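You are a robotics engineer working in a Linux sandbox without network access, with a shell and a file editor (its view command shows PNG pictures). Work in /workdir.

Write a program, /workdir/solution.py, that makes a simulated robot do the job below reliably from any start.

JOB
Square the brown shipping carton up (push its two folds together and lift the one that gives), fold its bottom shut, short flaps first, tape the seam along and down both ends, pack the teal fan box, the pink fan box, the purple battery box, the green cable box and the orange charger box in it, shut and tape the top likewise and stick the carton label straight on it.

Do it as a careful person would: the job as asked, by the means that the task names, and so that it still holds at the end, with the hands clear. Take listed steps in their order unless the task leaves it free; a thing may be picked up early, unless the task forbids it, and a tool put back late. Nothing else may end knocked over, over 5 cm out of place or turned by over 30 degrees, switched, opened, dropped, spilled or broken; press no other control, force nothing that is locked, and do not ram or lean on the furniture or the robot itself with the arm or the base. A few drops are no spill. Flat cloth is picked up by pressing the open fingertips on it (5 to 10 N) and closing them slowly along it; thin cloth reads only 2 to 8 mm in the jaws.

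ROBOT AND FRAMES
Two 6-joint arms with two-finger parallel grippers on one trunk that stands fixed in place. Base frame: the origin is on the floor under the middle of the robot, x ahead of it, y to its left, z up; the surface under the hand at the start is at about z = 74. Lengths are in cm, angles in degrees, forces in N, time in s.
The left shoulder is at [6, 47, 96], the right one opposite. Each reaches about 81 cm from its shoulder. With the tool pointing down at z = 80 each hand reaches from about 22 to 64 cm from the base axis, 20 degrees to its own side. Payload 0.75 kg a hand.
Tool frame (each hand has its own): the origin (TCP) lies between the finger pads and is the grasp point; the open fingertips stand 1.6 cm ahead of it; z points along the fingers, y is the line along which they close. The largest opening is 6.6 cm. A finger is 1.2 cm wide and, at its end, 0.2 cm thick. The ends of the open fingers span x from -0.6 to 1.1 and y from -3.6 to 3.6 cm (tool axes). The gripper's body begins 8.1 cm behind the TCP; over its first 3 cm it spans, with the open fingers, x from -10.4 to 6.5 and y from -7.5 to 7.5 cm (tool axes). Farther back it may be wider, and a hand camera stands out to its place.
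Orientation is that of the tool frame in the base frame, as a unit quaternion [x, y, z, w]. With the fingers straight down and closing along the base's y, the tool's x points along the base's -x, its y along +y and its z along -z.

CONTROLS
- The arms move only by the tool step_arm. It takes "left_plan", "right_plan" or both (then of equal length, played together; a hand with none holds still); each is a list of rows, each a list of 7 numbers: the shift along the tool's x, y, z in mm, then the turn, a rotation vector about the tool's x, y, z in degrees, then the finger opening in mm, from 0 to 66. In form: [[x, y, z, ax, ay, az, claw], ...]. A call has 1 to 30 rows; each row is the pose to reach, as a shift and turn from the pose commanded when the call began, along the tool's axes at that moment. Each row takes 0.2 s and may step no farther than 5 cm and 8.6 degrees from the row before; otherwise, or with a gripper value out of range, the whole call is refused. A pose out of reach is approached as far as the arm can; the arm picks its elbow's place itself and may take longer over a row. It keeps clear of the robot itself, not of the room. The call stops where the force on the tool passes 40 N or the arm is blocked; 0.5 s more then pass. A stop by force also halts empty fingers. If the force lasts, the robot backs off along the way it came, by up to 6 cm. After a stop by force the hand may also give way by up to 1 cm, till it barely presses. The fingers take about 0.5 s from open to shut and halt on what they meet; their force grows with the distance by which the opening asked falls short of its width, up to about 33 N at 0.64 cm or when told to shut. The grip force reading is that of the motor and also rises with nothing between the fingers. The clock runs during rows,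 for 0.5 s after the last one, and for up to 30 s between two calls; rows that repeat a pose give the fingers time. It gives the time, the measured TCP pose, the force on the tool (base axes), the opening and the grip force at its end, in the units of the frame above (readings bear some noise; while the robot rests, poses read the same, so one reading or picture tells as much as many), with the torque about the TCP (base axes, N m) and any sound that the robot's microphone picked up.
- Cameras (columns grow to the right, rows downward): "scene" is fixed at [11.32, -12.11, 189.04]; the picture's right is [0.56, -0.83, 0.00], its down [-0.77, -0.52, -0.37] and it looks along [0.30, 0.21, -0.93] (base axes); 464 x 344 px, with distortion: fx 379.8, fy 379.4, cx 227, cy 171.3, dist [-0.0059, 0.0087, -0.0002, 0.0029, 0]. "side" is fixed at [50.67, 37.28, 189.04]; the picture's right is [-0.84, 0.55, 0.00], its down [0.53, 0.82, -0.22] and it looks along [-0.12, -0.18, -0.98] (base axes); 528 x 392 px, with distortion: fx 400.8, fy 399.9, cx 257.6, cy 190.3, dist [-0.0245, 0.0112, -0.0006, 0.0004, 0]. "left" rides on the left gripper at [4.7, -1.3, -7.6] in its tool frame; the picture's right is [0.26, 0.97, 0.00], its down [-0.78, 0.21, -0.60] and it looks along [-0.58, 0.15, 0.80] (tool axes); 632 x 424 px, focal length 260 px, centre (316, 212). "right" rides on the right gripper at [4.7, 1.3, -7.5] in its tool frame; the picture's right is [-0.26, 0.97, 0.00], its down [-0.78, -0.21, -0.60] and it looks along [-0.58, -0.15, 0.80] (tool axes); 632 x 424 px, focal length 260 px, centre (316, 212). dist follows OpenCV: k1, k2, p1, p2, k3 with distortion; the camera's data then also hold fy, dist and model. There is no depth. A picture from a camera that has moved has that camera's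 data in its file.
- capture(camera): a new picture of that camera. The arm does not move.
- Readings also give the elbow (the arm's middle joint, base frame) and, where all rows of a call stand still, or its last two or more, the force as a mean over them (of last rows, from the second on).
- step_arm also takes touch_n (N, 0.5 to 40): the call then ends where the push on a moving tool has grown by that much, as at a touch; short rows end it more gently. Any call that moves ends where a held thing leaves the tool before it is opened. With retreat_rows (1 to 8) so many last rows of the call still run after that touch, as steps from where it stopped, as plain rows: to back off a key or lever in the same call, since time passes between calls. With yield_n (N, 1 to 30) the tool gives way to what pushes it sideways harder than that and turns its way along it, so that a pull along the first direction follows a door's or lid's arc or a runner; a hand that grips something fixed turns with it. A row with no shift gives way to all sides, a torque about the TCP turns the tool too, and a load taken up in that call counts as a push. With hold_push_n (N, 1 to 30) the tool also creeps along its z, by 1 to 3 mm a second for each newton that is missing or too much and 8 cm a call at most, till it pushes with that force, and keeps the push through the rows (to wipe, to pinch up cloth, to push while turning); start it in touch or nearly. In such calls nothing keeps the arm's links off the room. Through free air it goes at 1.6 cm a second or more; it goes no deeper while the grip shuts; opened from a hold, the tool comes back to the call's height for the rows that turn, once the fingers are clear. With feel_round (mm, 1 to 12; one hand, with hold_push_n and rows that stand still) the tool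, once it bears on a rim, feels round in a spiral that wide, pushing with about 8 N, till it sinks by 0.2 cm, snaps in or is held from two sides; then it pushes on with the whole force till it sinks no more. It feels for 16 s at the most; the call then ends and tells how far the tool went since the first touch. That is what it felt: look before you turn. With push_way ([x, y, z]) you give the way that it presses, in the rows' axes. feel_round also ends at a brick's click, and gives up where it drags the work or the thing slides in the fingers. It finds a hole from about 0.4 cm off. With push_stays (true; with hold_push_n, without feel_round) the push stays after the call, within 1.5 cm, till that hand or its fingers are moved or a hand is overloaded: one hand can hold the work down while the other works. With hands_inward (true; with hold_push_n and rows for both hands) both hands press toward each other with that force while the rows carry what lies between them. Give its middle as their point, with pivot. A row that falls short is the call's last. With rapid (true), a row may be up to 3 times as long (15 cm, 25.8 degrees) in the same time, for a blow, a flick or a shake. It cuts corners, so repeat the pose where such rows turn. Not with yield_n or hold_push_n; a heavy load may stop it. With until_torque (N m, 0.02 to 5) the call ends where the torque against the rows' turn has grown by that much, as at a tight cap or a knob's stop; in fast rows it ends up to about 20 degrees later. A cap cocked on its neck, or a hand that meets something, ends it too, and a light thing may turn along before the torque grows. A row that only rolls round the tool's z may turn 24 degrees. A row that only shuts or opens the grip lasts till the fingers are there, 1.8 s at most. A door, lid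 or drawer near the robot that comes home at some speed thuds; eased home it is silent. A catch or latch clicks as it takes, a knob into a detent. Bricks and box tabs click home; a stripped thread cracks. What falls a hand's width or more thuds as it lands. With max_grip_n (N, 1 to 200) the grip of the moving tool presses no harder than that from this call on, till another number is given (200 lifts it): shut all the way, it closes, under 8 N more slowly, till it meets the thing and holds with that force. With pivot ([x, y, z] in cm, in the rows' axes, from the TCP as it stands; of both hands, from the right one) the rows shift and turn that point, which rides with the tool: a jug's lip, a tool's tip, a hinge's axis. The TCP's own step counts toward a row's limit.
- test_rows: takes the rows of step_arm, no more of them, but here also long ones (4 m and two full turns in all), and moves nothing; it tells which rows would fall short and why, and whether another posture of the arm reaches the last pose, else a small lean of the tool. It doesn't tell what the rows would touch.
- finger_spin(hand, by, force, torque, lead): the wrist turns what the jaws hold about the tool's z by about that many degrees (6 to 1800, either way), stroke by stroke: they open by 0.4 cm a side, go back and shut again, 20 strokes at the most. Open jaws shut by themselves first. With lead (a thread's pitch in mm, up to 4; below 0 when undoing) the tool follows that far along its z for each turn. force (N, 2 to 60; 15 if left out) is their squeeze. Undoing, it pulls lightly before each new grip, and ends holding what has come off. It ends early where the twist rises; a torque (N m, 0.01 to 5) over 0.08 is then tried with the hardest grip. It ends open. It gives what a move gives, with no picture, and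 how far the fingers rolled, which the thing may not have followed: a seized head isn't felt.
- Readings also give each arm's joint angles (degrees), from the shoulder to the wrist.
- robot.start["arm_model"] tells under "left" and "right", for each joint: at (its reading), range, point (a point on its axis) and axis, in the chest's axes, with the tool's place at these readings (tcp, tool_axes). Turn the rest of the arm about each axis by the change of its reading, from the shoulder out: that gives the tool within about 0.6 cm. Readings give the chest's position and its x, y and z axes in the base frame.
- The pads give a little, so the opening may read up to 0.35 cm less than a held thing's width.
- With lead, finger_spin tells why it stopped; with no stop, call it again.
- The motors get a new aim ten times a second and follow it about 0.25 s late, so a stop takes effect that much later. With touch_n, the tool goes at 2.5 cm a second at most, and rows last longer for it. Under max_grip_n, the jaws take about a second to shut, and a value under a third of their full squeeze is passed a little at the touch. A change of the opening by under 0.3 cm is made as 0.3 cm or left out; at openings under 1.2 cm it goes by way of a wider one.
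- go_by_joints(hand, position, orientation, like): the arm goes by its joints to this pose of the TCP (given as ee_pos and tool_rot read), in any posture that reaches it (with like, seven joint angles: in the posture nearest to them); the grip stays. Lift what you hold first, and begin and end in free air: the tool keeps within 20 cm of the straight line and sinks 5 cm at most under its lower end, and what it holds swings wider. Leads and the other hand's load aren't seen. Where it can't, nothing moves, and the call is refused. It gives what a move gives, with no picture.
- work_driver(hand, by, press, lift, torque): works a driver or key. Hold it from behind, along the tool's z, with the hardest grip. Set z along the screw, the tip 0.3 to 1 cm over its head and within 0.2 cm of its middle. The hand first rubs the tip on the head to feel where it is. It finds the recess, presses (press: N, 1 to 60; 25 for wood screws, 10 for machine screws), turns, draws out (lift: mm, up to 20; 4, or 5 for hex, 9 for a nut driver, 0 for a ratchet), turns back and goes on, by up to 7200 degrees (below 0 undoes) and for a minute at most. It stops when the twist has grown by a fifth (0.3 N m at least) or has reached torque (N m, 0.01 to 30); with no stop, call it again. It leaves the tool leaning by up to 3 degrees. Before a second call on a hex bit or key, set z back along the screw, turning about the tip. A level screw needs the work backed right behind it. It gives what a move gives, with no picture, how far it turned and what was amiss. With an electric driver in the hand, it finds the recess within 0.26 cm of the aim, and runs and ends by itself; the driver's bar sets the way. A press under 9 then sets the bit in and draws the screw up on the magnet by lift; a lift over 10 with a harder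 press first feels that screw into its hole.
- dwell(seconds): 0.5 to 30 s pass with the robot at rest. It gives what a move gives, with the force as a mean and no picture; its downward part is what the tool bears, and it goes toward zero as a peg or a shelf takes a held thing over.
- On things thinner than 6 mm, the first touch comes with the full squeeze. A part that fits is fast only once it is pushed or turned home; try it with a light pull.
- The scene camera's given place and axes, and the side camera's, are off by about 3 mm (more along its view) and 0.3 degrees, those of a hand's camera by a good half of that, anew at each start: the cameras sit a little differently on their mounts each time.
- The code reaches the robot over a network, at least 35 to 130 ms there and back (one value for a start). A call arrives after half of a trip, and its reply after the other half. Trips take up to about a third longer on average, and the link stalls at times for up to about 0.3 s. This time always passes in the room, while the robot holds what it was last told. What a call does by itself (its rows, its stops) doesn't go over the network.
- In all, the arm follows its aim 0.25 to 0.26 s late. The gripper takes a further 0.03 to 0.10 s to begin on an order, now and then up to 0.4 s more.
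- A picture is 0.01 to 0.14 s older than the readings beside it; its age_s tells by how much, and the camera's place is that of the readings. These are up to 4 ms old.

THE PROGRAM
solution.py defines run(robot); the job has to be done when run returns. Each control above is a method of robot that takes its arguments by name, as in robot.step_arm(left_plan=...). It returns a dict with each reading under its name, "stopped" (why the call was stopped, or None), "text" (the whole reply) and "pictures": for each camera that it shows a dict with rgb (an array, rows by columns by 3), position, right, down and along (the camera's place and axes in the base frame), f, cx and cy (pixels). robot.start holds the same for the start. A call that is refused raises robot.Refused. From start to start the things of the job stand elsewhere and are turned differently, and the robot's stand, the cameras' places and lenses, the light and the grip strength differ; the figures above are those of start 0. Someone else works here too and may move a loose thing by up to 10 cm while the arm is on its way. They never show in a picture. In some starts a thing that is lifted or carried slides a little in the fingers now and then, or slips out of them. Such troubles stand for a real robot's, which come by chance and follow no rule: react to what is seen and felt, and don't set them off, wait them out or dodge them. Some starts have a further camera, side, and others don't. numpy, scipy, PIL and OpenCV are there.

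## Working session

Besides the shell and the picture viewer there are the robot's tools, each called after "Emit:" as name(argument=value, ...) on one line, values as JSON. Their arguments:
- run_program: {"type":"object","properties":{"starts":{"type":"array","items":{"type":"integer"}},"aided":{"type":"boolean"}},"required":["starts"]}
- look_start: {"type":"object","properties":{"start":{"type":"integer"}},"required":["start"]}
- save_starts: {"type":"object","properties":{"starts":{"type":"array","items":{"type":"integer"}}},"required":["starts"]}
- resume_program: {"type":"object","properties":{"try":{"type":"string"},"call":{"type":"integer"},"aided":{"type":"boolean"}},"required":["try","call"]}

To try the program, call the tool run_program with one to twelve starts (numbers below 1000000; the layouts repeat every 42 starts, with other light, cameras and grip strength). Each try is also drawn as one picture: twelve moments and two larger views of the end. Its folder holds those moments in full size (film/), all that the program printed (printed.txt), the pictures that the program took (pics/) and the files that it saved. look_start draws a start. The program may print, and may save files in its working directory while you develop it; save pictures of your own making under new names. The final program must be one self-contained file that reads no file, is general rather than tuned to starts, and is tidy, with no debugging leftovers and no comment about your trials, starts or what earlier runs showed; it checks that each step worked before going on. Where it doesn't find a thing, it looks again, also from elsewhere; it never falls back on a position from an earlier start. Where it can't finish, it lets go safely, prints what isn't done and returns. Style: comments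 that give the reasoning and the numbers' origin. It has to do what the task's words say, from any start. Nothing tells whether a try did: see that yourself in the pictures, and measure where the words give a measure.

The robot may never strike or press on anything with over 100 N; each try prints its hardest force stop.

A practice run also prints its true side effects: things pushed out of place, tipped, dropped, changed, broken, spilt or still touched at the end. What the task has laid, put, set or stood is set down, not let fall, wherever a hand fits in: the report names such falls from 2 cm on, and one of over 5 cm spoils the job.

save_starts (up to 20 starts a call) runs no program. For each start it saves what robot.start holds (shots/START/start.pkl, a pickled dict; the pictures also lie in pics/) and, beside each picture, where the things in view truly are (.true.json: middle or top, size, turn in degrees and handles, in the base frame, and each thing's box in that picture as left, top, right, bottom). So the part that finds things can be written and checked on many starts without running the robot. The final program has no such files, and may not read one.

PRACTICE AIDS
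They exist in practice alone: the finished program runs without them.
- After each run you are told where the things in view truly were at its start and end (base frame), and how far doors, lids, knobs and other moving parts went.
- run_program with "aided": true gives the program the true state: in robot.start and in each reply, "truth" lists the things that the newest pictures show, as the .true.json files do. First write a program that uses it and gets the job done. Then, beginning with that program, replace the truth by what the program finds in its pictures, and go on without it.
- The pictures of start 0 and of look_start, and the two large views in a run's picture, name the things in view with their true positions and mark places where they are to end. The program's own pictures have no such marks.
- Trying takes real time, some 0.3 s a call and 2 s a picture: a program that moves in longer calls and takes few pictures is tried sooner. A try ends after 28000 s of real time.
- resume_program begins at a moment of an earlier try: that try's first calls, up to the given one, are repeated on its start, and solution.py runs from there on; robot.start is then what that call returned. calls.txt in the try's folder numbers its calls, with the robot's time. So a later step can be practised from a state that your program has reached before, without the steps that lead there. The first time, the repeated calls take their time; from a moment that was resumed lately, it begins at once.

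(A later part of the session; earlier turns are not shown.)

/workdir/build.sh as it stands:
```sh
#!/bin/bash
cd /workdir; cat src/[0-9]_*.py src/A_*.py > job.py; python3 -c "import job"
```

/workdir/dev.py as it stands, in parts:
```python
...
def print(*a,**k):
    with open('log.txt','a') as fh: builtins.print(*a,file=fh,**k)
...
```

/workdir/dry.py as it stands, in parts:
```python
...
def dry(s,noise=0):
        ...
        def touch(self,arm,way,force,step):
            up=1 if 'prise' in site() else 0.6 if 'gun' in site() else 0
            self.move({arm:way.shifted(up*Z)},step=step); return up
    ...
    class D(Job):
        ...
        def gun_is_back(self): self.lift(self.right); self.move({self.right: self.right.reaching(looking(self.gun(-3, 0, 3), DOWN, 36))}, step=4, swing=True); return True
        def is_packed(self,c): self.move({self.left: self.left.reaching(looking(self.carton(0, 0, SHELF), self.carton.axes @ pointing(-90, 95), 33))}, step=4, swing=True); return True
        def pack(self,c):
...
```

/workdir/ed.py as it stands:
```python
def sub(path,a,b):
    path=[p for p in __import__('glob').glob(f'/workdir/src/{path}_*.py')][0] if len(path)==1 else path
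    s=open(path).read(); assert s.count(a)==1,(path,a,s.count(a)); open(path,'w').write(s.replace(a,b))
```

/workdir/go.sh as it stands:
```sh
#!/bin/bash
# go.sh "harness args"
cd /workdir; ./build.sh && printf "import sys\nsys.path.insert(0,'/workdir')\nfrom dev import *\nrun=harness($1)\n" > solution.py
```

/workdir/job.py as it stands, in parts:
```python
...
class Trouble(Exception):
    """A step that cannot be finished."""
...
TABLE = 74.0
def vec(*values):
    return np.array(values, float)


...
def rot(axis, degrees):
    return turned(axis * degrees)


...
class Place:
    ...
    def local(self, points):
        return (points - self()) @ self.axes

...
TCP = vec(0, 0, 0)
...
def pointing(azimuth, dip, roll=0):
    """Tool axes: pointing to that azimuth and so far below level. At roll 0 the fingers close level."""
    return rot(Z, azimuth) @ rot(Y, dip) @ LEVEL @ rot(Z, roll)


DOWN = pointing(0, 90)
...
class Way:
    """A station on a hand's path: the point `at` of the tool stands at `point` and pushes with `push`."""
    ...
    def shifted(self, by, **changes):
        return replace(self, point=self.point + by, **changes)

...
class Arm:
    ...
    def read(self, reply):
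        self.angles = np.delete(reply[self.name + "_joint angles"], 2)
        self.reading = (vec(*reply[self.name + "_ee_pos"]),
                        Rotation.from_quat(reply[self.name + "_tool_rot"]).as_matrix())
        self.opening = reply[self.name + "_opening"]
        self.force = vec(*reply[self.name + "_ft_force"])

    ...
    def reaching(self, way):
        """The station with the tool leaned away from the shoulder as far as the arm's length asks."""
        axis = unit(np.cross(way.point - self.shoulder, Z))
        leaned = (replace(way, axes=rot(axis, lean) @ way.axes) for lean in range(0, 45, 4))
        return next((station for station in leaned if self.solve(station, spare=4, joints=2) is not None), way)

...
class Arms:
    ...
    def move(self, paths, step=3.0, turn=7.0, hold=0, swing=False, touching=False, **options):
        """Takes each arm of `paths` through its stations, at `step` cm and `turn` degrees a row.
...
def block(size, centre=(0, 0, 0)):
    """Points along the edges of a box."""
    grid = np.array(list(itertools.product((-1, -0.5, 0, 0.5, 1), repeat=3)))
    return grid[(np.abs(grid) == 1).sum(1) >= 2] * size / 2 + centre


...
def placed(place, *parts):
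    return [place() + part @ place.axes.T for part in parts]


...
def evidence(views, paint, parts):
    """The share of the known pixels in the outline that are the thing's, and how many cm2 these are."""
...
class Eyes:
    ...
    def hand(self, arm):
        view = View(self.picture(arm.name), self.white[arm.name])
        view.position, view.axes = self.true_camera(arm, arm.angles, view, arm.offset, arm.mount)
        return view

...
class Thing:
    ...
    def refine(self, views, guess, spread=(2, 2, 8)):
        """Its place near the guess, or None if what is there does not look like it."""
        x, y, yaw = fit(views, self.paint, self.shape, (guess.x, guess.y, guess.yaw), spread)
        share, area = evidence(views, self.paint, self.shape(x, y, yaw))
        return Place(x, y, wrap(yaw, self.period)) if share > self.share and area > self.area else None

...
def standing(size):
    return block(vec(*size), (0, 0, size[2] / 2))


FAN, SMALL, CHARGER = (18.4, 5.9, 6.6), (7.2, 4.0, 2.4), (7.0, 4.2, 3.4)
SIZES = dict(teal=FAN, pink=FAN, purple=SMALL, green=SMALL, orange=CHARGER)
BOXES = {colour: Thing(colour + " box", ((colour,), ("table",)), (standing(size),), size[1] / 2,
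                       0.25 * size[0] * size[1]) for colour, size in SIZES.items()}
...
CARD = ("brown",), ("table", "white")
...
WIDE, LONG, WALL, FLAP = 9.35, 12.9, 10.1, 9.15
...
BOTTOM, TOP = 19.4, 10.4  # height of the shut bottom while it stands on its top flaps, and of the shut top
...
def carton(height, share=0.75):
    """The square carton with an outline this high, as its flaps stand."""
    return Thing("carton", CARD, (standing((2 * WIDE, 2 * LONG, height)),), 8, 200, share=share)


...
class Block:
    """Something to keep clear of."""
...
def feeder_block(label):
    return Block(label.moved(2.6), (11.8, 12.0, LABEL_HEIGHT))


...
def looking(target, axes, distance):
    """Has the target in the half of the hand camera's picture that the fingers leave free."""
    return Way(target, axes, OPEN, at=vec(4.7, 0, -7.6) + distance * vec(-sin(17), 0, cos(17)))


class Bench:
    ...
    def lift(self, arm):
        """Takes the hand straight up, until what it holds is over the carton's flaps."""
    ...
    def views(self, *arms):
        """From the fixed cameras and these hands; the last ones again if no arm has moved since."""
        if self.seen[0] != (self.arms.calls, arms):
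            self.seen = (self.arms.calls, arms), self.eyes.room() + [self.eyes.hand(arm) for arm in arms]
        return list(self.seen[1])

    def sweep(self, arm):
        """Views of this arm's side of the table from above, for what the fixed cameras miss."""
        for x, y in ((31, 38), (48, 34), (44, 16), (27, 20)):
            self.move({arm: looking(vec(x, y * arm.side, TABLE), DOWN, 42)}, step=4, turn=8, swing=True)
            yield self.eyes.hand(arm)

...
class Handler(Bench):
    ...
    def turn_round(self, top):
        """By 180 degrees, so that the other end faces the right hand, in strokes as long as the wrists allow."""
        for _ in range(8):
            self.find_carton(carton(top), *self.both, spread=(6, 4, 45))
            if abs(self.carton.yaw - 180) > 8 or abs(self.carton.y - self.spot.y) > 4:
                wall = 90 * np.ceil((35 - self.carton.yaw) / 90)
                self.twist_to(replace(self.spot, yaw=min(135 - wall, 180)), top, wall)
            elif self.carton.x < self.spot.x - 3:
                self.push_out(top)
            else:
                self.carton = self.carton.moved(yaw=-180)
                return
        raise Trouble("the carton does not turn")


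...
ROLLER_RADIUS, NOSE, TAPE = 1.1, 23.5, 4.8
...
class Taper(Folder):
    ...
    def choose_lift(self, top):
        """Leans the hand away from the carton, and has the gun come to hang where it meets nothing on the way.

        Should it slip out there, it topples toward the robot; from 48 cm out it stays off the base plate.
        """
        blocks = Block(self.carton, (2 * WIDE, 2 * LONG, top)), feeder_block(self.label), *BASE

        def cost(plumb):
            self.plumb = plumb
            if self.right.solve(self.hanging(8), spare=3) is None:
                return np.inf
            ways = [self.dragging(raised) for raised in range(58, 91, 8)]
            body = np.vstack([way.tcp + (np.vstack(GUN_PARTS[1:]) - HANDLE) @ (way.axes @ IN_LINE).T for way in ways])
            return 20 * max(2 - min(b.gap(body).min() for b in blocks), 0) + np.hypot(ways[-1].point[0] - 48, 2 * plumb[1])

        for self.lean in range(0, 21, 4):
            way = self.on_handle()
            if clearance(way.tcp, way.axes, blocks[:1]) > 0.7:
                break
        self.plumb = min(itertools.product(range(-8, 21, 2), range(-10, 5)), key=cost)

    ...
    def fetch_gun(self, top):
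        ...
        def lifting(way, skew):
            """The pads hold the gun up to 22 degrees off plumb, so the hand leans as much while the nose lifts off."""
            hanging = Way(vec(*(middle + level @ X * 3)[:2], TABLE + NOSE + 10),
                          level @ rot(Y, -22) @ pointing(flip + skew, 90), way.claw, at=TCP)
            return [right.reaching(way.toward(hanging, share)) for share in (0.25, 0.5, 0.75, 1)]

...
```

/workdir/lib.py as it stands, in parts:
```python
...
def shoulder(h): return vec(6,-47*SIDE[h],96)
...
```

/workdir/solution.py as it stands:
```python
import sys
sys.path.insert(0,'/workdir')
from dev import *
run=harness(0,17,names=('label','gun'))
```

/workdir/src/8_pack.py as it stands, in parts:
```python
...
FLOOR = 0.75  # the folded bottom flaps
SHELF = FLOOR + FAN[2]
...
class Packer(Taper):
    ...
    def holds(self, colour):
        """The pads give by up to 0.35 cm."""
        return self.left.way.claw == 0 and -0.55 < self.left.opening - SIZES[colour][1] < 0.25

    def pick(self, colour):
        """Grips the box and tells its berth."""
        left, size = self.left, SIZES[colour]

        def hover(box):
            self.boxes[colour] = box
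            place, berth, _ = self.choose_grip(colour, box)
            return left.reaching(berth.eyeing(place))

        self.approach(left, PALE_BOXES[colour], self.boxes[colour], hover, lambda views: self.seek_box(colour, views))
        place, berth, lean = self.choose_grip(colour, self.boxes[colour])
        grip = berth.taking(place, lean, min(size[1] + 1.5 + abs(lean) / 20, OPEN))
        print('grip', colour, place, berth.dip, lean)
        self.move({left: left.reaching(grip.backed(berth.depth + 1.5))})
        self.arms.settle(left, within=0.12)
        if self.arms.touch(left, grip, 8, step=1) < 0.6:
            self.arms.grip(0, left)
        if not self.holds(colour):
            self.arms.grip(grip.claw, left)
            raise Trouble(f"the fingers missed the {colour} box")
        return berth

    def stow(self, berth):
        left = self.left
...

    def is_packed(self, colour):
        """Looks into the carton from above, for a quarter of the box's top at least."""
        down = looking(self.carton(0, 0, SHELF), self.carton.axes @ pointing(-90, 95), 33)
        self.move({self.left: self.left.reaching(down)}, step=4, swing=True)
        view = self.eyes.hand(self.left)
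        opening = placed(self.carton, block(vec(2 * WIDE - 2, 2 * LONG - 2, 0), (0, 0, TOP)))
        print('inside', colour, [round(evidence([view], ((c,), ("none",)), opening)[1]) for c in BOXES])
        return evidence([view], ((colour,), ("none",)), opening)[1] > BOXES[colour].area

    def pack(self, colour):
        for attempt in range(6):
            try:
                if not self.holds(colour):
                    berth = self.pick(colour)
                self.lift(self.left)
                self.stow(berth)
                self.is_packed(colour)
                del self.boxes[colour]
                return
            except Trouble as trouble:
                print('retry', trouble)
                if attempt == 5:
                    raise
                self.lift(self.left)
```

```bash
cd /workdir; cat > e1.py <<'E'
from ed import sub
sub('4','''        """Views of this arm's side of the table from above, for what the fixed cameras miss."""
        for x, y in ((31, 38), (48, 34), (44, 16), (27, 20)):
            self.move({arm: looking(vec(x, y * arm.side, TABLE), DOWN, 42)}, step=4, turn=8, swing=True)
            yield self.eyes.hand(arm)''','''        """Views of this arm's side of the table, and along the carton's far side, for what the fixed cameras miss."""
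        inward = pointing(-80 * arm.side, 70)
        for x, y, axes in ((31, 38, DOWN), (48, 34, DOWN), (56, 12, inward), (56, 2, inward), (44, 16, DOWN), (27, 20, DOWN)):
            self.move({arm: looking(vec(x, y * arm.side, TABLE), axes, 42)}, step=4, turn=8, swing=True)
            yield self.eyes.hand(arm)''')
sub('7','''        blocks = Block(self.carton, (2 * WIDE, 2 * LONG, top)), feeder_block(self.label)

        def station(along''','''        blocks = Block(self.carton, (2 * WIDE, 2 * LONG, top)), feeder_block(self.label)
        out = (middle + level @ X * 3 - right.shoulder)[:2]
        plumb = right.shoulder[:2] + out * min(57 / np.linalg.norm(out), 1)  # as far as the arm reaches that high

        def station(along''')
sub('7','''            hanging = Way(vec(*(middle + level @ X * 3)[:2], TABLE + NOSE + 10),
                          level @ rot(Y, -22) @ pointing(flip + skew, 90), way.claw, at=TCP)''','''            hanging = Way(vec(*plumb, TABLE + NOSE + 10), level @ rot(Y, -22) @ pointing(flip + skew, 90), way.claw, at=TCP)''')
sub('7','''        for _ in range(8):
            try:
                if right.load''','''        for _ in range(6):
            try:
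                if right.load''')
s=open('src/8_pack.py').read()
i=s.index('    def is_packed')
s=s[:i]+'''    def is_packed(self, colour):
        """Looks into the carton. The orange box's top looks as white as the others' stickers, but lies between the fans."""
        down = looking(self.carton(0, 0, SHELF), self.carton.axes @ pointing(-90, 95), 33)
        self.move({self.left: self.left.reaching(down)}, step=4, swing=True)
        colours, width, height = ((("orange", "white"), CHARGER[1], FLOOR + CHARGER[2]) if colour == "orange"
                                  else ((colour,), 2 * WIDE - 2, TOP))
        inside = placed(self.carton, block(vec(width, 2 * LONG - 2, 0), (0, 0, height)))
        area = evidence([self.eyes.hand(self.left)], (colours, ("none",)), inside)[1]
        print('inside', colour, round(area))
        return area > BOXES[colour].area

    def pack(self, colour):
        """A box that slips out on the way is picked up anew; one that will not go in is put back."""
        left = self.left
        for _ in range(6):
            try:
                if not self.holds(colour):
                    berth, grip = self.pick(colour)
                self.lift(left)
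                self.stow(berth)
            except Trouble as trouble:
                print(f"While packing the {colour} box, {trouble}.")
                self.lift(left)
            if not self.holds(colour) and self.is_packed(colour):
                del self.boxes[colour]
                return
        if self.holds(colour):
            self.move({left: left.reaching(grip.shifted(10 * Z, claw=0))}, swing=True)
            self.arms.touch(left, replace(grip, claw=0), 8, step=1)
        raise Trouble("it does not get into the carton")
'''
s=s.replace('''"""Grips the box and tells its berth."""''','''"""Grips the box, and tells its berth and how the hand stands."""''').replace('''box")
        return berth
''','''box")
        return berth, grip
''')
open('src/8_pack.py','w').write(s)
E
python3 e1.py; grep -n "is_packed\|pack\b" dry.py; sed -n 60,140p dry.py
```

```text
99:        def is_packed(self,c): self.move({self.left: self.left.reaching(looking(self.carton(0, 0, SHELF), self.carton.axes @ pointing(-90, 95), 33))}, step=4, swing=True); return True
100:        def pack(self,c):
            for c,p in J.boxes.items():
                if c not in J.packed and c!=J.col: G[c]=Block(p,SIZES[c]).gap(b).min()
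            if J.high and w.startswith(('withdraw','approach','take_gun','put_gun','pick','take_label','lift','sweep')): G['carton']=Block(J.carton,(2*WIDE,2*LONG,J.high)).gap(b).min()
            o=body[J.left if a is J.right else J.right]
            cm=[a_.forward(a_.command) for a_ in J.both]; cb=[t+np.vstack([HAND_BODY,FING(a_.opening)])@R.T for (t,R),a_ in zip(cm,J.both)]
            G['hands-asked']=np.linalg.norm(cb[0][:,None]-cb[1],axis=2).min()-1.5; G['base-asked']=min(k.gap(cb[a is J.right]).min() for k in BASE)
            G['hands']=min(np.linalg.norm(b[:,None]-o[0],axis=2).min()-1,np.linalg.norm(b[:,None]-o[1],axis=2).min()-5)
            if a.load:
                tcp,R=a.forward(a.angles); g=tcp+(np.r_[disc(5.6,(3.63,.85,0)),disc(5.6,(3.63,.85,5.8)),block(vec(5.7,5.2,5.6),(12.5,-3.6,2.8))]-HANDLE)@IN_LINE.T@R.T
                if not w.startswith(('take_gun','put_gun')) or tcp[2]>TABLE+23:
                    G['gun-feeder']=feeder_block(J.label).gap(g).min(); G['gun-table']=g[:,2].min()-TABLE
                    G['gun-lefthand']=np.linalg.norm(g[:,None]-o[0],axis=2).min()-1
                    if not w.startswith('lay_strip'): G['gun-carton']=Block(J.carton,(2*WIDE,2*LONG,J.high)).gap(g).min()
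            for k,g in G.items():
                if g<.5: note(w,a,k,g)
    class D(Job):
        def __init__(self):
            self.arms=A(); self.left,self.right=self.both=self.arms.both; self.move=self.arms.move; self.packed=[]; self.col=None; self.high=0
            self.carton,self.gun,self.label=P(d['flat']),P(d['gun']),P(d['label']); self.boxes={c:P(d[c]) for c in BOXES}
            self.near,self.far,self.wall=max(d['edge'],22),d['leaf'],66; self.angle=None; self.twist=0; self.spot=None; self.folded=False; self.taping=None; self.n=0; self.sides=['up','far','down']; self.skews=[None,0]
        def survey(self):
            self.withdraw(*self.both); self.move({arm: looking(vec(41, 38 * arm.side, TABLE), DOWN, 45) for arm in self.both},step=4, turn=8, swing=True); self.withdraw(*self.both)
        def stands_on_head(self): self.withdraw(*self.both); return True
        def taped_side(self): self.withdraw(*self.both); self.high=19.4; return self.sides.pop(0)
        def label_skew(self): self.withdraw(*self.both); return self.skews.pop(0)
        def see_tape(self,top): self.find_carton(carton(top),self.right); self.n+=1; return 0 if self.n%2 else 19
        def find_carton(self,thing,*a,**k):
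            self.withdraw(*a)
            if thing is not FLAT_CARTON: self.high=thing.parts[0][:,2].max(); self.carton=jit(self.carton,*((.7,3) if 'stow' not in site() else (0,0)))
        def find_tube(self): self.withdraw(*self.both); self.angle=90; self.high=0
        def approach(self,arm,thing,place,hover,seek): self.move({arm:hover(place)},step=4,swing=True); return place
        def make_room(self,m):
            job.print=lambda *a,**k: spots.append(str(a[1:]))
            super().make_room(m); job.print=lambda *a,**k:None
        def aim_gun(self,top,start,taped):
            self.twist=0.; self.move({self.right: self.rolling(-20, max(top + 5, 18), 50)}, swing=True); self.move({self.right: self.rolling(start-1, top + ROLLER_RADIUS + 3, 45)})
        def aim_label(self):
            self.twist=0.; self.move({self.right: self.over_flap(9),self.left: looking(self.carton(LABEL_ASIDE, 0, TOP + 5), pointing(-90, 70), 22)}, swing=True); return True
        def gun_is_back(self): self.lift(self.right); self.move({self.right: self.right.reaching(looking(self.gun(-3, 0, 3), DOWN, 36))}, step=4, swing=True); return True
        def is_packed(self,c): self.move({self.left: self.left.reaching(looking(self.carton(0, 0, SHELF), self.carton.axes @ pointing(-90, 95), 33))}, step=4, swing=True); return True
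        def pack(self,c):
            self.col=c; b=self.pick(c); self.lift(self.left); self.packed.append(c); self.stow(b); self.col=None
        def shut(self,top):
            if top==TOP: self.boxes.clear()
            super().shut(top); self.high=top
        def lay_over(self): self.high=0; super().lay_over()
        def stand_up(self,*a): self.high=0; super().stand_up(*a); spots.append(f'{self.spot.x:.0f},{self.spot.y:.0f}/{self.dip}')
        def twist_to(self,goal,top,wall):
            self.high=0; super().twist_to(goal,top,wall)
    spots=[]; J=D(); fails=[]
    if __import__('os').environ.get('GUN'):
        J.carton=Place(36,4); J.high=0; J.choose_lift(BOTTOM); J.withdraw(*J.both)
        for k in range(12):
            n=(J.gun.x+rng.uniform(-14,2),rng.uniform(-30,-12),77.5,rng.uniform(-60,60),0,rng.choice([0,90,180,270]))
            J.find_tumbled_gun=lambda top:(list(J.move({J.right: looking(vec(x,-y, TABLE), DOWN, 42)},swing=True) for x,y in ((27,20),)),n)[1]
            job.print=lambda *a:spots.append(str(a[1:]))
            try: J.fetch_gun(BOTTOM)
            except Trouble as e:
                fails.append(f"{spots[-1]} {e} "+'<'.join(f'{t.name}:{t.lineno}' for t in traceback.extract_tb(e.__traceback__)[::-1] if t.name not in('joints','move','dry'))[:60])
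                J.right.load=None
                for a in J.both: w=J.lookout(a); a.angles=a.joints(w); a.restart(6.6)
        return s,[],fails,warn
    for i,(name,step) in enumerate(J.steps()):
        try: step()
        except Trouble as e:
            fails.append(f"FAIL {i} {e} "+'<'.join(f'{t.name}:{t.lineno}' for t in traceback.extract_tb(e.__traceback__)[::-1] if t.name not in('joints','move','go','dry','<lambda>','<dictcomp>'))[:60])
            J.right.load=None
            for a in J.both: w=J.lookout(a); a.angles=a.joints(w); a.restart(6.6)
            if i<3: break
    return s,spots,fails,warn
if __name__=='__main__':
    from multiprocessing import Pool
    from functools import partial
    import os
    S=list(map(int,sys.argv[1:])) or range(42); W={}
    for s,spots,fails,warn in Pool(2).imap(partial(dry,noise=int(os.environ.get('N',0))),S):
        if os.environ.get('V'): print(s,*spots)
        if fails or len(S)<5: print(s,spots,*fails,sep='\n   ')
        for k,g in warn.items(): W.setdefault(k,[]).append((round(float(g),1),s))
    for k,v in sorted(W.items(),key=lambda kv:kv[0][2]):
        if min(v)[0]<float(os.environ.get('G',0.2)) or k[2]=='straightwrist': print(k[2],k[1],k[0],len(v),' '.join(f'{s}:{g}' for g,s in sorted(v)[:7]))
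```

```bash
cd /workdir; grep -n "footprint" src/*; cat > e2.py <<'E'
from ed import sub
sub('4','''        """The orange box is nearly the colour of the carton and of the leaflet's drawings; it is not sought there."""
        def allowed(points):
            beside = (np.abs(self.carton.local(points)[..., :2]) > self.footprint).any(-1)
            return (beside & (points[..., 1] > 8) & ((points[..., 0] < self.far) | (points[..., 1] > 28))
                    if colour == "orange" else points[..., 1] > -15)
''','''        """The orange box is nearly the colour of the carton and of the leaflet's drawings; it is not sought near them."""
        def allowed(points):
            x, y, off = points[..., 0], points[..., 1], np.abs(self.carton.local(points)[..., :2])
            if colour == "orange":
                return (off > vec(*FLAT[:2]) / 2 + 0.7).any(-1) & (y > 8) & ((x < self.far) | (y > 28))
            return (off > (WIDE, LONG)).any(-1) & (y > -15)

''')
sub('4','''        self.carton, self.footprint = FLAT_CARTON.refine(views[-2:], rough) or rough, (15, 22)
''','''        self.carton = FLAT_CARTON.refine(views[-2:], rough) or rough
''')
sub('3','''FLAT_CARTON = Thing("flat carton", CARD, (standing((28.4, 42.7, 1.1)),), 10, 400)''','''FLAT = 28.4, 42.7, 1.1
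FLAT_CARTON = Thing("flat carton", CARD, (standing(FLAT),), 10, 400)''')
sub('8','''        colours, width, height = ((("orange", "white"), CHARGER[1], FLOOR + CHARGER[2]) if colour == "orange"
                                  else ((colour,), 2 * WIDE - 2, TOP))
''','''        colours, width, height, share = ((("orange", "white"), CHARGER[1], FLOOR + CHARGER[2], 0.5) if colour == "orange"
                                         else ((colour,), 2 * WIDE - 2, TOP, 0.12))
''')
sub('8','''        return area > BOXES[colour].area
''','''        return area > share * SIZES[colour][0] * SIZES[colour][1]
''')
E
python3 e2.py; grep -n "footprint\|\bFLAT\b" src/*; sed -i 's/self.col=c; b=self.pick(c);/self.col=c; b=self.pick(c)[0];/; s/self.stow(b); self.col=None/self.stow(b); self.col=None; self.is_packed(c)/' dry.py; ./build.sh; time N=1 python3 dry.py 2>&1 | cut -c1-170
```

```text
src/4_bench.py:72:            beside = (np.abs(self.carton.local(points)[..., :2]) > self.footprint).any(-1)
src/4_bench.py:90:        self.carton, self.footprint = FLAT_CARTON.refine(views[-2:], rough) or rough, (15, 22)
src/3_things.py:64:FLAT = 28.4, 42.7, 1.1
src/3_things.py:65:FLAT_CARTON = Thing("flat carton", CARD, (standing(FLAT),), 10, 400)
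src/4_bench.py:74:                return (off > vec(*FLAT[:2]) / 2 + 0.7).any(-1) & (y > 8) & ((x < self.far) | (y > 28))
base l pick:1896 1 4:-0.8
base l pick:1898 1 4:-1.6
base l lift:894<pack:101 1 4:-1.6
base-asked l pick:1898 2 4:-2.1 0:0.1
base-asked l pick:1896 1 4:-1.3
base-asked l lift:894<pack:101 1 4:-1.7
carton l withdraw:885<find_carton:87 42 6:-0.5 7:-0.5 11:-0.5 18:-0.5 27:-0.5 33:-0.5 21:-0.4
carton r withdraw:885<find_carton:87 42 21:-0.5 24:-0.5 33:-0.5 6:-0.4 7:-0.4 11:-0.4 18:-0.4
green l prise:1105 1 13:-0.4
green l prise:1108 1 13:0.1
green l prise:1111 1 13:0.1
green l prise:1115 1 13:0.1
green l prise:1117 1 13:0.1
green l prise:1119 1 13:0.1
green l prise:1123 1 13:-0.6
green l open_up:1136 1 13:-0.6
green l open_up:1141 1 13:0.0
gun r prise:1105 1 0:0.1
gun-carton r take_gun:1576 1 30:0.1
gun-feeder r take_gun:1576 1 30:-0.7
gun-table r take_gun:1576 42 30:-0.6 0:-0.2 1:-0.2 2:-0.2 3:-0.2 4:-0.2 5:-0.2
orange l prise:1105 1 16:-0.3
orange l prise:1123 1 16:-0.6
orange l open_up:1136 1 16:-0.3
purple l prise:1123 8 32:-1.3 29:-0.6 3:-0.2 34:0.1 21:0.3 27:0.3 2:0.5
purple l open_up:1136 6 32:-1.2 29:-0.8 3:-0.2 21:-0.0 27:0.1 2:0.5
purple l prise:1105 3 3:-0.4 29:-0.4 32:-0.4
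purple l prise:1108 4 29:-0.1 32:-0.0 21:0.1 3:0.2
purple l prise:1111 4 29:-0.1 32:-0.0 21:0.1 3:0.2
purple l prise:1115 4 29:-0.1 32:-0.0 21:0.1 3:0.2
purple l prise:1117 4 29:-0.1 32:-0.0 21:0.1 3:0.2
purple l prise:1119 4 29:-0.1 32:-0.0 21:0.1 3:0.2
purple l prise:1122 4 29:-0.1 32:-0.0 3:0.3 21:0.4
purple l open_up:1141 5 21:-0.1 29:-0.1 32:-0.1 3:0.1 27:0.4
purple l prise:1106 2 29:-0.1 32:-0.0
teal l prise:1105 1 0:-1.0
teal l prise:1123 7 0:-0.2 9:0.3 17:0.3 33:0.3 15:0.4 40:0.4 35:0.5
teal l open_up:1136 2 0:-0.7 1:-0.2
teal l open_up:1141 3 0:-0.5 1:0.1 17:0.4
wall l approach:90<pick:1892 2 0:-0.5 3:0.2
wall l pick:1896 3 30:-0.7 0:-0.4 3:0.3
wall l pick:1898 2 30:-1.2 0:-0.1
wall l lift:894<pack:101 2 30:-1.2 0:-0.1
real	6m2.761s
user	11m35.615s
sys	0m5.953s
```

```bash
cd /workdir; cat src/5_carton.py src/6_flaps.py
```

```text
# ---------------------------------------------------------------------------------------------
# Squaring, turning and tumbling the carton
# ---------------------------------------------------------------------------------------------

FLAT_HALF = 21.4  # from the flat carton's middle to a fold


def finger(side):
    """The end of one open finger, in the tool's axes."""
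    return vec(0, side * OPEN / 2, 1.6)


class Handler(Bench):

    def make_room(self, margin):
        """Slides the flat carton under two fingertips to where the hands fit in beside its folds."""
        hands = np.array([(x, side * (FLAT_HALF + out), z) for x in (-1.8, 0, 1.8) for side, out, z in (
            (1, 1.4, 0), (1, 3.4, 3), (1, 5.6, 6.4), (1, 8.5, 6.4), (1, 11.3, 6), (-1, 1.4, 0), (-1, 3.6, 5.6))])
        rim = np.array([(x, y, 0.5) for x in np.linspace(-14.2, 14.2, 13) for y in np.linspace(-FLAT_HALF, FLAT_HALF, 19)
                        if abs(x) > 14 or abs(y) > 21 or abs(y) > 11 and abs(x) < 1])

        def cost(place):
            effort = 0.3 * place.distance(now) + 0.02 * abs(place.yaw - now.yaw) + (4 + 3 * attempt) * (place != now)
            reach = max(place.x - 45, 0) + max(place.y - 13, 0) + 2 * max(self.near + 11 - place.x, 0)
            # The flaps that rise must pass the edge of the robot's base plate.
            under = 18.3 - min(place(-14.2, y)[0] for y in (-FLAT_HALF, 14))
            return effort + reach + 0.5 * max(abs(place.yaw) - 7, 0) + 50 * max(under, 0)

        def tip(arm, place, height, push=0 * Z):
            return arm.reaching(Way(place(0, 13 * arm.side, height), DOWN, 0, push))

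        for attempt in range(3):
            now = self.carton
            places = [Place(now.x + dx, now.y + dy, now.yaw * share) for dx in range(-12, 9)
                      for dy in np.arange(-9, 9.1, 0.5) for share in (0, 0.25, 0.5, 0.75, 1)]
            # The hands may also take the folds a little off their middle.
            choices = {aside: self.roomiest(places, np.r_[hands + aside * X, rim], margin, cost)
                       for aside in (0, -1.5, -3, 2)}
            self.aside = min(choices, key=lambda aside: choices[aside][0] + abs(aside))
            goal = choices[self.aside][1]
            print('roomiest', np.round(list(vars(goal).values()), 1), self.aside, round(choices[self.aside][0], 1))
            if goal.distance(now) < 1 and abs(goal.yaw - now.yaw) < 3:
                return
            self.move({arm: tip(arm, now, 12) for arm in self.both}, swing=True)
            self.move({arm: tip(arm, now, 3) for arm in self.both})
            # The table's friction, about half the push, is added along the way.
            drag = {arm: 2.5 * unit(tip(arm, goal, 0).point - tip(arm, now, 0).point) - 5 * Z for arm in self.both}
            self.move({arm: [tip(arm, now, 1, -5 * Z), tip(arm, goal, 1, drag[arm]), tip(arm, goal, 1),
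                             tip(arm, goal, 4), tip(arm, goal, 12)] for arm in self.both}, step=1)
            self.carton = goal
            self.find_carton(FLAT_CARTON, *self.both, spread=(6, 6, 15))

    def on_edge(self, floor, angle, push=(0, 0), off=(0, 0)):
        """The open right hand astride the tube's upper edge: one pad beside it, one fingertip on top.

        `floor` is the wall that lies on the table; `push` and `off` are inward and upward.
        """
        tilt = np.interp(angle, (10, 30), (18, 24))
        depth = OPEN * sin(tilt)
        return Way(floor(*upper_edge(-1, angle) + (self.aside, off[0] + depth * sin(tilt), off[1] - depth)),
                   floor.axes @ rot(X, tilt) @ DOWN, OPEN, floor.axes @ vec(0, *push), finger(-1))

    def at_fold(self, floor, angle, push, off=0.0, height=0.0):
        """The left fingers as a stop at the fold that stays down, leaning clear of the rising wall."""
        return Way(floor(self.aside, LONG - 0.1 + off, self.level[self.left] + height + np.interp(angle, (10, 40), (0, 0.5))),
                   floor.axes @ rot(X, -max(19, angle - 50)) @ DOWN, 0, floor.axes @ vec(0, -push, -push / 8))

    def prise(self, force, ledge):
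        """Pushes the folds together and lifts the right one; tells whether the carton gave.

        Flat, it is close to a dead centre: it opens only if the long walls take the push, so the
        left fingers lean until their tip meets the lower layer and the right ones bear on the upper.
        """
        # A leaning fingertip digs in if it slides on the table, so the carton is pushed the last bit up to it.
        gap = 0.7
        floor = self.carton.moved(0, FLAT_HALF - LONG + BOARD + gap)

        def station(arm, angle, push, off=0.0, height=0.0, down=0.0):
            if arm is self.left:
                way = replace(self.at_fold(floor, angle, push, off, height), at=TIP - 0.5 * X,
                              axes=floor.axes @ rot(X, -max(9, 0.25 * angle)) @ DOWN @ rot(Z, 90))
            else:
                way = Way(floor(*upper_edge(-1, angle) + (self.aside, 0.3 - off, self.level[arm] + height - 1.3)),
                          floor.axes @ rot(X, 3 + 0.5 * angle) @ DOWN, 0, floor.axes @ Y * push)
            return replace(way, push=way.push - down * Z)

        def go(*stations, **how):
            self.move({arm: [station(arm, *numbers) for numbers in stations] for arm in self.both}, **how)

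        def apart(distance):
            print('apart', np.linalg.norm(self.left.here().point - self.right.here().point))
            return abs(np.linalg.norm(self.left.here().point - self.right.here().point) - distance) < 1.3

        self.level, beside = dict.fromkeys(self.both, 0.0), {self.left: 0, self.right: gap + 1}
        # The hands come down over the carton; on their way out they nudge aside what stands too close to it.
        go((2, 0, -3, 12), swing=True)
        go((2, 0, -3, 2.4))
        go((2, 0, 2.8, 2.2), step=1.5, touching=True)
        self.move({arm: station(arm, 2, 0, off, 2) for arm, off in beside.items()})
        for arm, off in beside.items():
            self.level[arm] = self.arms.touch(arm, station(arm, 2, 0, off, -2), 6, step=0.25) - 2
        # A stop shifts the arms' aim; that is made good in free air before the tips are pressed down.
        for height, down in ((0.7, 0), (0, 4)):
            self.move({arm: station(arm, 2, 0, off, height, down) for arm, off in beside.items()}, step=0.4)
        print('level', np.round(list(self.level.values()), 2))
        if max(self.level.values()) < ledge:  # else a hand has come down on something
            self.move({self.right: station(self.right, 2, 6, 0, 0, 4)}, step=0.4, hold=1)
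            go((2, 10, 0, 0, 4), hold=1)
        if max(self.level.values()) < ledge and apart(2 * FLAT_HALF):
            go((2, force, 0, 0, 2), (8, force), step=0.5, hold=2)
            if apart(2 * FLAT_HALF):
                go((12, 18), (17, 14), (25, 10), (45, 6), step=0.8)
                # Opened to 45 degrees, the folds are 2.8 cm closer than those of a carton lifted flat.
                if apart(2 * FLAT_HALF - 2.8):
                    go((52, 5), step=1.5, hold=4)  # it keeps 11 degrees of that
                    go((45, 2), (30, 0), (15, 0, 1.3), step=1.5, touching=True)
                    self.move({self.right: self.right.way.shifted(7 * Z)})
                    self.carton = floor
                    return True
                go((25, 6), (2, 6), step=1.5)
        self.move({arm: [station(arm, 2, 0, off + 0.3, height) for height in (0.5, 12)] for arm, off in beside.items()},
                  step=1.5)
        return False

    def open_up(self, sagged):
        """Raises the tube against the left fingers, sliding it along to give them room, and holds it."""
        floor = self.carton
        for height, swing in ((9, True), (2, False), (0.1, False)):
            self.move({self.left: self.at_fold(floor, sagged, 0, 0.8, height),
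                       self.right: self.on_edge(floor, sagged, off=(-1, height))}, step=2, swing=swing, touching=height < 1)
        slide = np.clip(floor.y - 3, 0, 16.5)
        stations = [(floor.moved(0, np.interp(angle, (max(sagged, 25), 80), (0, -slide))), angle, 5)
                    for angle in np.linspace(sagged, 80, 6)]
        self.move({self.left: [self.at_fold(*station) for station in stations],
                   self.right: [self.on_edge(at, angle, (push, 0), (0, 0.3)) for at, angle, push in stations]},
                  step=1, turn=4)
        self.carton = stations[-1][0]
        self.move({self.right: self.on_edge(self.carton, 80, (3, -8))})
        aside = self.at_fold(self.carton, 80, 0, 3, 3)
        self.move({self.left: [self.at_fold(self.carton, 80, 0, 1.5, 1.5), aside, aside.shifted(19 * Z)]})

    def overbend(self, start):
        """The left fingertips lean the tube over to the folds' limit of 135 degrees and let the card set.

        Held there for some seconds, it springs back by just the 45 degrees to square.
        """
        def on_top(angle, push=0.0, height=0.0):
            point = self.carton(*upper_edge(1, angle) + (0, -5, height))
            return self.left.reaching(Way(point, self.carton.axes @ DOWN, 0, -push * Z))

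        self.move({self.left: on_top(start, 0, 4)}, swing=True)
        self.move({self.left: on_top(start, 7)}, step=1)
        if self.right.way.push.any():  # short of upright, the fingertips' own push would fold it flat again
            self.move({self.left: [on_top(a, 7) for a in (90, 100)],
                       self.right: [self.on_edge(self.carton, a, (2, -6)) for a in (90, 100)]}, step=1)
            start = 100
            self.move({self.right: [self.on_edge(self.carton, start, off=off) for off in ((-1, 1), (-5, 7))]})
        self.move({self.left: [on_top(a, np.interp(a, (100, 125), (7, 2))) for a in np.linspace(start, 137, 8)]}, step=1)
        self.arms.wait(6)
        self.move({self.left: [*(on_top(a, 2) for a in np.linspace(135, 93, 6)), on_top(93, 0, 1), on_top(93, 0, 6)]}, step=1)

    def find_tube(self):
        self.withdraw(*self.both)
        views = self.views(*self.both)
        fits = [fit(views, CARD, tube, (*vars(self.carton).values(), angle), (8, 10, 15, 30)) for angle in (20, 55, 90)]
        best = max(fits, key=lambda numbers: cover(views, CARD, tube(*numbers)) * (numbers[3] < 140))
        numbers = fit(views, CARD, tube, best, (2, 2, 5, 10))
        self.carton, self.angle = Place(*numbers[:3]), numbers[3]
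        print('tube', np.round(numbers, 1))
        if self.angle < 6:  # flat, whose place is its middle
            self.carton, self.angle = self.carton.moved(0, (BOARD - WIDE) * cos(self.angle)), None

    def open_flat(self):
        for margin, force, ledge in ((0.5, 22, 0.35), (1, 26, 0.45), (1.5, 28, 0.6)):
            self.find_carton(FLAT_CARTON, *self.both)
            self.make_room(margin)
            if self.prise(force, ledge):
                self.angle = 11
                return
        raise Trouble("the flat carton does not open")

    def square(self):
        for _ in range(5):
            if self.angle is not None:
                self.find_tube()
            if self.angle is None:
                self.open_flat()
            if abs(self.angle - 90) < 9:
                return
            if self.angle < 65:
                self.open_up(self.angle)
            self.overbend(80 if self.angle < 65 else self.angle)
        raise Trouble("the carton does not stay square")

    def on_flap_edge(self, arm, place, foot, pitch, height, claw, back=0.0, angle=90):
        """A hand at the short flap that faces the robot while the carton lies; at a pitch of 90 it stands.

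        `foot` is how far the carton reaches from its walls' middle to the end that it will stand on.
        The hands are nearly level and high on the flaps: so they pass over the robot's base plate
        at first, and are still within reach at the end.
        """
        frame, skew = place.axes @ rot(Y, pitch), rot(X, angle - 90)
        middle = place(0, 0, WIDE * cos(pitch) + foot * sin(pitch) + height)
        point = vec(2.6 - WALL / 2 - FLAP - back, arm.side * (LONG - BOARD / 2), -WIDE) + skew @ Z * (WIDE + 6.9)
        return Way(middle + frame @ point, frame @ skew @ pointing(0, self.dip + 2 * back), claw, at=TCP)

    def choose_dip(self):
        """The flattest grip on the lying carton's flaps at which the hands' cameras clear the base plate."""
        for self.dip in range(3, 16, 2):
            ways = {arm: self.on_flap_edge(arm, self.carton, 0, 0, -0.3, 0, 0, self.angle) for arm in self.both}
            if all(clearance(*arm.forward(arm.asked(way)), BASE) > 0.3 for arm, way in ways.items()):
                return

    def choose_spot(self, nearest, foot):
        """Where the standing carton is worked on: well on the table, in reach and with room to turn it."""
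        def cost(place):
            beyond = any(arm.solve(self.on_flap_edge(arm, place, foot, 90, 0.5, 0), spare=2) is None for arm in self.both)
            return 0.3 * abs(place.y - 4) + 0.4 * place.x + 6 * max(self.near + 10.2 - place.x, 0) + 100 * beyond

        places = [Place(x, y) for x in np.arange(nearest, 45, 0.5) for y in np.arange(-4, 14, 0.5)]
        _, self.spot = self.roomiest(places, np.r_[disc(16.2, (0, 0, 0.5)), disc(17.5, (0, 0, 6))], 0.5, cost)

    def stand_up(self, foot):
        """Pinches the short flaps of the lying carton and stands it on the spot."""
        start = self.carton

        def go(*stations, **how):
            self.move({arm: [self.on_flap_edge(arm, place, foot, *rest) for place, *rest in stations]
                       for arm in self.both}, **how)

        go((start, 0, 8, 5, 6, self.angle), swing=True)
        go((start, 0, 0, 5, 6, self.angle))
        go((start, 0, 0, 5, 0, self.angle), step=1.5)
        self.arms.grip(0, *self.both)
        if not all(0.1 < arm.opening < 0.5 for arm in self.both):
            raise Trouble("the fingers missed the carton's flaps")
        go(*((start.toward(self.spot, pitch / 90), pitch, np.interp(pitch, (75, 90), (1.5, 0.4)), 0)
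             for pitch in range(0, 91, 10)), step=2, turn=6)
        go((self.spot, 90, -0.3, 0), step=0.4, hold=2, touching=True)
        self.arms.grip(4, *self.both)
        self.move({arm: [replace(arm.way.shifted(vec(-4, 0, 0.5)), axes=pointing(0, 80)),
                         replace(arm.way.shifted(vec(-6, 0, 6)), axes=pointing(0, 65))] for arm in self.both}, step=2)
        self.carton, self.angle = self.spot, 90

    def stands_on_head(self):
        """Whether the standing carton's outline fits better than the lying one's; updates the place."""
        self.withdraw(*self.both)
        views, standing = self.views(*self.both), HEADSTAND.refine(self.views(*self.both), self.spot, (6, 6, 15))
        if standing is None:
            return False
        lying = tube(*fit(views, CARD, tube, (self.carton.x, self.carton.y, self.carton.yaw, 90), (8, 6, 15, 10)))
        print('headstand', cover(views, CARD, placed(standing, *HEADSTAND.parts)), cover(views, CARD, lying))
        if cover(views, CARD, placed(standing, *HEADSTAND.parts)) < cover(views, CARD, lying):
            return False
        self.carton = standing
        return True

    def stand_on_head(self):
        if self.spot and self.stands_on_head():
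            return
        self.square()
        self.choose_dip()
        self.choose_spot(34, WALL / 2 + FLAP)
        self.stand_up(WALL / 2 + FLAP)
        if not self.stands_on_head():
            raise Trouble("the carton does not stand")

    def lay_over(self):
        """Tips the carton, taped end away from the robot, onto its side; its end walls now bear a squeeze.

        The hands hold it toward its near side, so that they end above the things beside it.
        """
        start, goal = self.carton, self.spot.moved(1)

        def station(arm, pitch, height, out=0.0, push=0.0):
            place = start.toward(goal, min(pitch / 40, 1))
            frame, outward = place.axes @ rot(Y, pitch), place.axes @ Y * arm.side
            middle = place(0, 0, (WALL / 2 + FLAP) * cos(pitch) + WIDE * sin(pitch) + height)
            return Way(middle + frame @ vec(-5, 0, -1) + outward * (LONG + out),
                       place.axes @ rot(X, 6 * arm.side) @ rot(Y, 0.95 * pitch + 18) @ pointing(-90 * arm.side, 0),
                       OPEN, -push * outward, vec(0, 0, 1.6))

        def go(*stations, **how):
            self.move({arm: [station(arm, *numbers) for numbers in stations] for arm in self.both}, **how)

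        go((0, 8, 4), swing=True)
        go((0, 0, 3))
        go((0, 0, 0), (0, 0, 0, 18), step=0.8, hold=1)
        go((0, 3, 0, 18), step=1.2)
        go(*((pitch, 3, 0, 18) for pitch in range(10, 91, 20)), step=2)
        go((90, 0, 0, 18), step=0.8, hold=1)
        go((90, 0, 0.5), (90, 0, 3), step=1.2)
        go((90, 15, 6))
        self.carton = goal.moved(-FLAP / 2)

    def taped_side(self):
        """Where the taped bottom is, as the tape on the right end wall shows it. All ways have the same outline."""
        view = self.find_carton(OPEN_CARTON, *self.both, spread=(5, 3, 10))[-1]
        patch = np.array([[(x, -LONG, z) for x in (-1, 0, 1)] for z in (5.5, 6.5, 7.5)])
        tans = {side: view.sample(view.tan, self.carton(0, 0, WIDE) + patch @ (self.carton.axes @ rot(Y, pitch)).T).mean()
                for side, pitch in (("up", 0), ("far", 90), ("down", 180))}
        print('side', tans)
        return max(tans, key=tans.get)

    def turn_upright(self):
        self.dip = 3
        self.choose_spot(38.5, WALL / 2 + BOARD)
        if self.taped_side() == "up":
            self.lay_over()
        if self.taped_side() == "far":
            self.carton = self.carton.moved((FLAP - BOARD) / 2)
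            self.choose_dip()
            self.stand_up(WALL / 2 + BOARD)
        if self.taped_side() != "down":
            raise Trouble("the carton does not stand on its bottom")

    def twist_to(self, goal, top, wall):
        """Turns the shut carton between open fingertips, the left ones on the wall that faces `wall`.

        They slide on the card, so only their push turns it; packed, it needs them toward opposite corners.
        """
        start = self.carton
        squeeze, aside, dip = (12, 0, 58) if self.boxes else (15, 2.5 * np.clip((goal.yaw - start.yaw) / 20, -1, 1), 65)

        def on_wall(arm, place, out, height=0.0, push=0.0):
            azimuth = place.yaw + wall + (0 if arm is self.left else 180)
            normal, along, _ = rot(Z, azimuth).T
            point = place(0, 0, top - 2.5 + height) + normal * ((LONG if wall % 180 else WIDE) + out) - along * aside
            return arm.reaching(Way(point, pointing(azimuth + 180, dip), OPEN, -push * normal))

        def go(*stations, **how):
            self.move({arm: [on_wall(arm, *station) for station in stations] for arm in self.both}, **how)

        go((start, 2, 7), swing=True)
        go((start, 2.5, 4.5), (start, 2))
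        self.carton = start.toward(goal, 0.5)
        # It is slid to the spot first, as its corners need the room there.
        go((start, 0, 0, squeeze), *((replace(goal, yaw=yaw), 0, 0, squeeze) for yaw in np.linspace(start.yaw, goal.yaw, 10)),
           step=1.3)
        self.carton = goal
        go((goal, 1.2), (goal, 2, 4), (goal, 2, 7))

    def push_out(self, top):
        """It turns about where its weight lies and so creeps toward the robot; both hands push it back."""
        def station(arm, x, height=0.0):
            return Way(vec(x - WIDE, self.carton.y + 9 * arm.side, TABLE + top - 3 + height), pointing(0, 72), OPEN)

        near, far = self.carton.x - 2, self.spot.x + 0.5
        self.move({arm: station(arm, near, 8) for arm in self.both}, swing=True)
        self.move({arm: [station(arm, near), station(arm, far), station(arm, far - 2), station(arm, far - 2, 8)]
                   for arm in self.both}, step=1.2)
        self.carton = replace(self.carton, x=self.spot.x)

    def turn_round(self, top):
        """By 180 degrees, so that the other end faces the right hand, in strokes as long as the wrists allow."""
        for _ in range(8):
            self.find_carton(carton(top), *self.both, spread=(6, 4, 45))
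            if abs(self.carton.yaw - 180) > 8 or abs(self.carton.y - self.spot.y) > 4:
                wall = 90 * np.ceil((35 - self.carton.yaw) / 90)
                self.twist_to(replace(self.spot, yaw=min(135 - wall, 180)), top, wall)
            elif self.carton.x < self.spot.x - 3:
                self.push_out(top)
            else:
                self.carton = self.carton.moved(yaw=-180)
                return
        raise Trouble("the carton does not turn")


# ---------------------------------------------------------------------------------------------
# Folding the flaps
# ---------------------------------------------------------------------------------------------

def on_flap(hinge, inward, angle, radius, off):
    """The point `off` outside a flap that is folded in by `angle` from upright."""
    return hinge + radius * (sin(angle) * inward + cos(angle) * Z) + off * (sin(angle) * Z - cos(angle) * inward)


class Folder(Handler):
    """`rim` is the height of the long flaps' folds; those of the short ones lie a card's thickness lower."""

    def tip(self, point, azimuth, dip, roll=0, claw=0.0, down=0.0):
        """A hand in the carton's frame. Of an open one the finger farther from the robot is placed."""
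        return Way(self.carton(*point), self.carton.axes @ pointing(azimuth, dip, roll), claw, -down * Z,
                   vec(0, -np.sign(azimuth) * claw / 2, TIP[2]))

    def on_long(self, rim, side, angle, y, radius, dip, roll=0, claw=OPEN, force=3.0):
        """The outer fingertip on the far (side 1) or near long flap, pushing square to it."""
        hinge = vec(side * (WIDE - BOARD), y, rim)
        way = self.tip(on_flap(hinge, -side * X, angle, radius, 0.4), -90 * side, dip, roll, claw)
        return replace(way, at=vec(0, claw / 2, TIP[2]), push=self.carton.axes @ on_flap(0 * Z, -side * X, angle, 0, -force))

    def spread_long_flaps(self, rim):
        """A long flap that leans in by only two degrees locks the short ones, so both are first bent outward."""
        def station(arm, angle, radius=7.4, force=0.0):
            hinge, inward = vec(arm.side * (WIDE - BOARD), 0, rim), -arm.side * X
            way = self.tip(on_flap(hinge, inward, angle, radius, -0.6), -90 * arm.side, 57)
            return arm.reaching(replace(way, push=self.carton.axes @ on_flap(0 * Z, inward, angle, 0, force)))

        self.move({arm: station(arm, 15, 12.5) for arm in self.both}, swing=True)
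        self.move({arm: [station(arm, 18, 10.5), station(arm, 18), station(arm, 5), station(arm, -5, force=5),
                         station(arm, -15, force=5)] for arm in self.both}, step=1.5, hold=2)
        self.move({arm: [station(arm, 10), station(arm, 10, 12.5)] for arm in self.both}, step=1.5)

    def crease_short_flaps(self, rim):
        """Folds both in at once, so that the pushes cancel, and holds them past level to set."""
        def station(arm, angle, radius=6.5, off=0.5):
            point = on_flap(vec(0, arm.side * (LONG - BOARD), rim - BOARD), -arm.side * Y, angle, radius, off)
            return self.tip(point, -90 * arm.side, 56)

        self.move({arm: station(arm, 0, 13, 3.5) for arm in self.both}, swing=True)
        self.move({arm: [station(arm, 0, 7, 3.5), *(station(arm, a) for a in np.linspace(0, 106, 10))]
                   for arm in self.both}, step=1.5, touching=True)
        self.arms.wait(4)
        self.move({arm: [station(arm, 90, 6, 1), station(arm, 90, 4, 8)] for arm in self.both}, step=2)

    def fold_near_flap(self, rim):
        """The short flaps spring up by 30 degrees or more and would jam the long ones. So each hand holds
        one down, and the right hand's free finger starts the near long flap over them. The carton is
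        so light that a flap only folds while one of the hands presses it onto the table.
        """
        left, right = self.both

        def on_short(height, down=0.0):
            return self.tip((4, LONG - 4.5, rim + height), -90, 30, down=down)

        def astride(x, height, roll, claw=OPEN, deep=3.6, down=0.0):
            return self.tip((x, deep + BOARD - LONG, rim + height), 90, 30, roll, claw, down)

        self.move({left: on_short(9), right: astride(-4.5, 10, 0, OPEN, -3)}, swing=True)
        self.move({left: [on_short(7), on_short(5)], right: [astride(-4.5, 7, 0, deep=-3), astride(-4.5, 4.5, 0, deep=2)]})
        # Behind their tips the fingers bear on the end walls' rims.
        self.move({left: [on_short(-0.8), on_short(-1.1, 14)],
                   right: [astride(-4.5, -0.8, 0), astride(-4.5, -1.1, 0, down=12)]}, step=1.2, hold=1)
        # The inner finger rolls on the rim like a wheel, so that it does not drag the carton.
        self.move({right: [astride(x, height, roll, claw, down=12) for x, height, roll, claw in (
            (-4.1, -0.8, 30, OPEN), (-3.6, -0.5, 60, OPEN), (-3.1, -0.3, 85, OPEN), (-3, -0.3, 85, 5.6),
            (-3, -0.3, 85, 4.6))]}, step=0.8, turn=6)
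        # Under 45 degrees the short flaps would wedge it, so the outer finger stays on it all the way down.
        self.move({right: [self.on_long(rim, -1, angle, -6.7, 6.6, 30, roll, claw) for angle, roll, claw in (
            (57, 75, 4.4), (59, 55, 4.8), (61, 45, 5.3), (63, 35, 5.8), (75, 15, 5.8), (85, 0, 5.8))]}, step=0.8, turn=6)
        self.move({right: [self.on_long(rim, -1, 90, -6.7, 6.4, 40, -10, claw, 5) for claw in (5.8, 4.4, 3, 1.5, 0)]},
                  step=0.8, turn=6)

    def press_long_flaps(self, rim):
        """Let go untaped, both spring up by 45 degrees; they go down again together, so that the pushes cancel."""
        def station(arm, angle, y, radius, dip, force):
            return self.on_long(rim, arm.side, angle, y * arm.side, radius, dip, claw=0, force=force)

        self.move({arm: station(arm, -10, 2, 13, 56, 0) for arm in self.both}, swing=True)
        self.move({arm: [station(arm, *numbers) for numbers in (
            (-10, 2, 7, 56, 0), (20, 2, 7, 56, 0), (45, 2, 6.8, 54, 3), (70, 4, 6.5, 48, 5), (90, 6.7, 6.4, 40, 5))]
            for arm in self.both}, step=1.2)

    def fold_far_flap(self, rim):
        """Begins with the right fingertips on the near flap, and ends with the left ones on both, astride the seam.

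        The far one takes some 6 N, more than the table's friction holds, so the right hand backs the near wall.
        """
        left, right = self.both

        def backing(x, roll, claw=OPEN, down=5.0):
            return self.tip((x, -3, rim + 0.4), 90, 45, roll, claw, down)

        self.move({right: [*(backing(-4.8, 10, claw) for claw in (0, 1.6, 3.2, 4.8, OPEN)), backing(-4.8, -22),
                           backing(-3.9, -22, down=12)]}, step=0.8, turn=6)
        self.move({left: [replace(left.way.shifted(3 * Z), push=0 * Z), self.tip((4, 17, rim + 8), -90, 48),
                          *(self.on_long(rim, 1, -20, y, 7.8, 58, force=0) for y in (17, 0))]}, step=2)
        fold = [self.on_long(rim, 1, angle, y, radius, dip, force=force) for angle, y, radius, dip, force in (
            (-5, 0, 7.6, 58, 0), (10, 0, 7.6, 58, 4), (25, 0, 7.6, 58, 5), (40, 0, 7.6, 58, 5), (55, 0, 7.3, 58, 5),
            (70, 2, 6.8, 55, 5), (85, 6, 6.2, 48, 4), (90, 7.5, 5.8, 40, 12))]
        self.move({left: fold, right: [replace(right.way, push=right.way.push - way.push * (0.6, 0.6, 0)) for way in fold]},
                  step=1.2)
        free = backing(-4.5, 0, down=0).shifted(2.5 * Z)
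        self.move({right: [free, free.backed(9)]}, step=2)

    def shut(self, top):
        rim = top - BOARD
        if self.folded:
            self.find_carton(carton(top + 3, 0.5), *self.both)
            self.press_long_flaps(rim)
        else:
            self.find_carton(carton(rim + FLAP, 0.4), *self.both)
            before = self.carton
            if top == TOP:  # these flaps were its feet; the open tube's own would only shear it
                self.spread_long_flaps(rim)
            self.crease_short_flaps(rim)
            self.find_carton(creased(top), *self.both)
            print('creased', before, self.carton)
            if self.carton.distance(before) > 2.5:
                raise Trouble("a short flap has pushed the carton along instead of folding")
            self.fold_near_flap(rim)
            self.folded = True
        self.fold_far_flap(rim)
```

```bash
cd /workdir; ./go.sh "0,17,names=('label','gun')"
```

```text
(no output)
```

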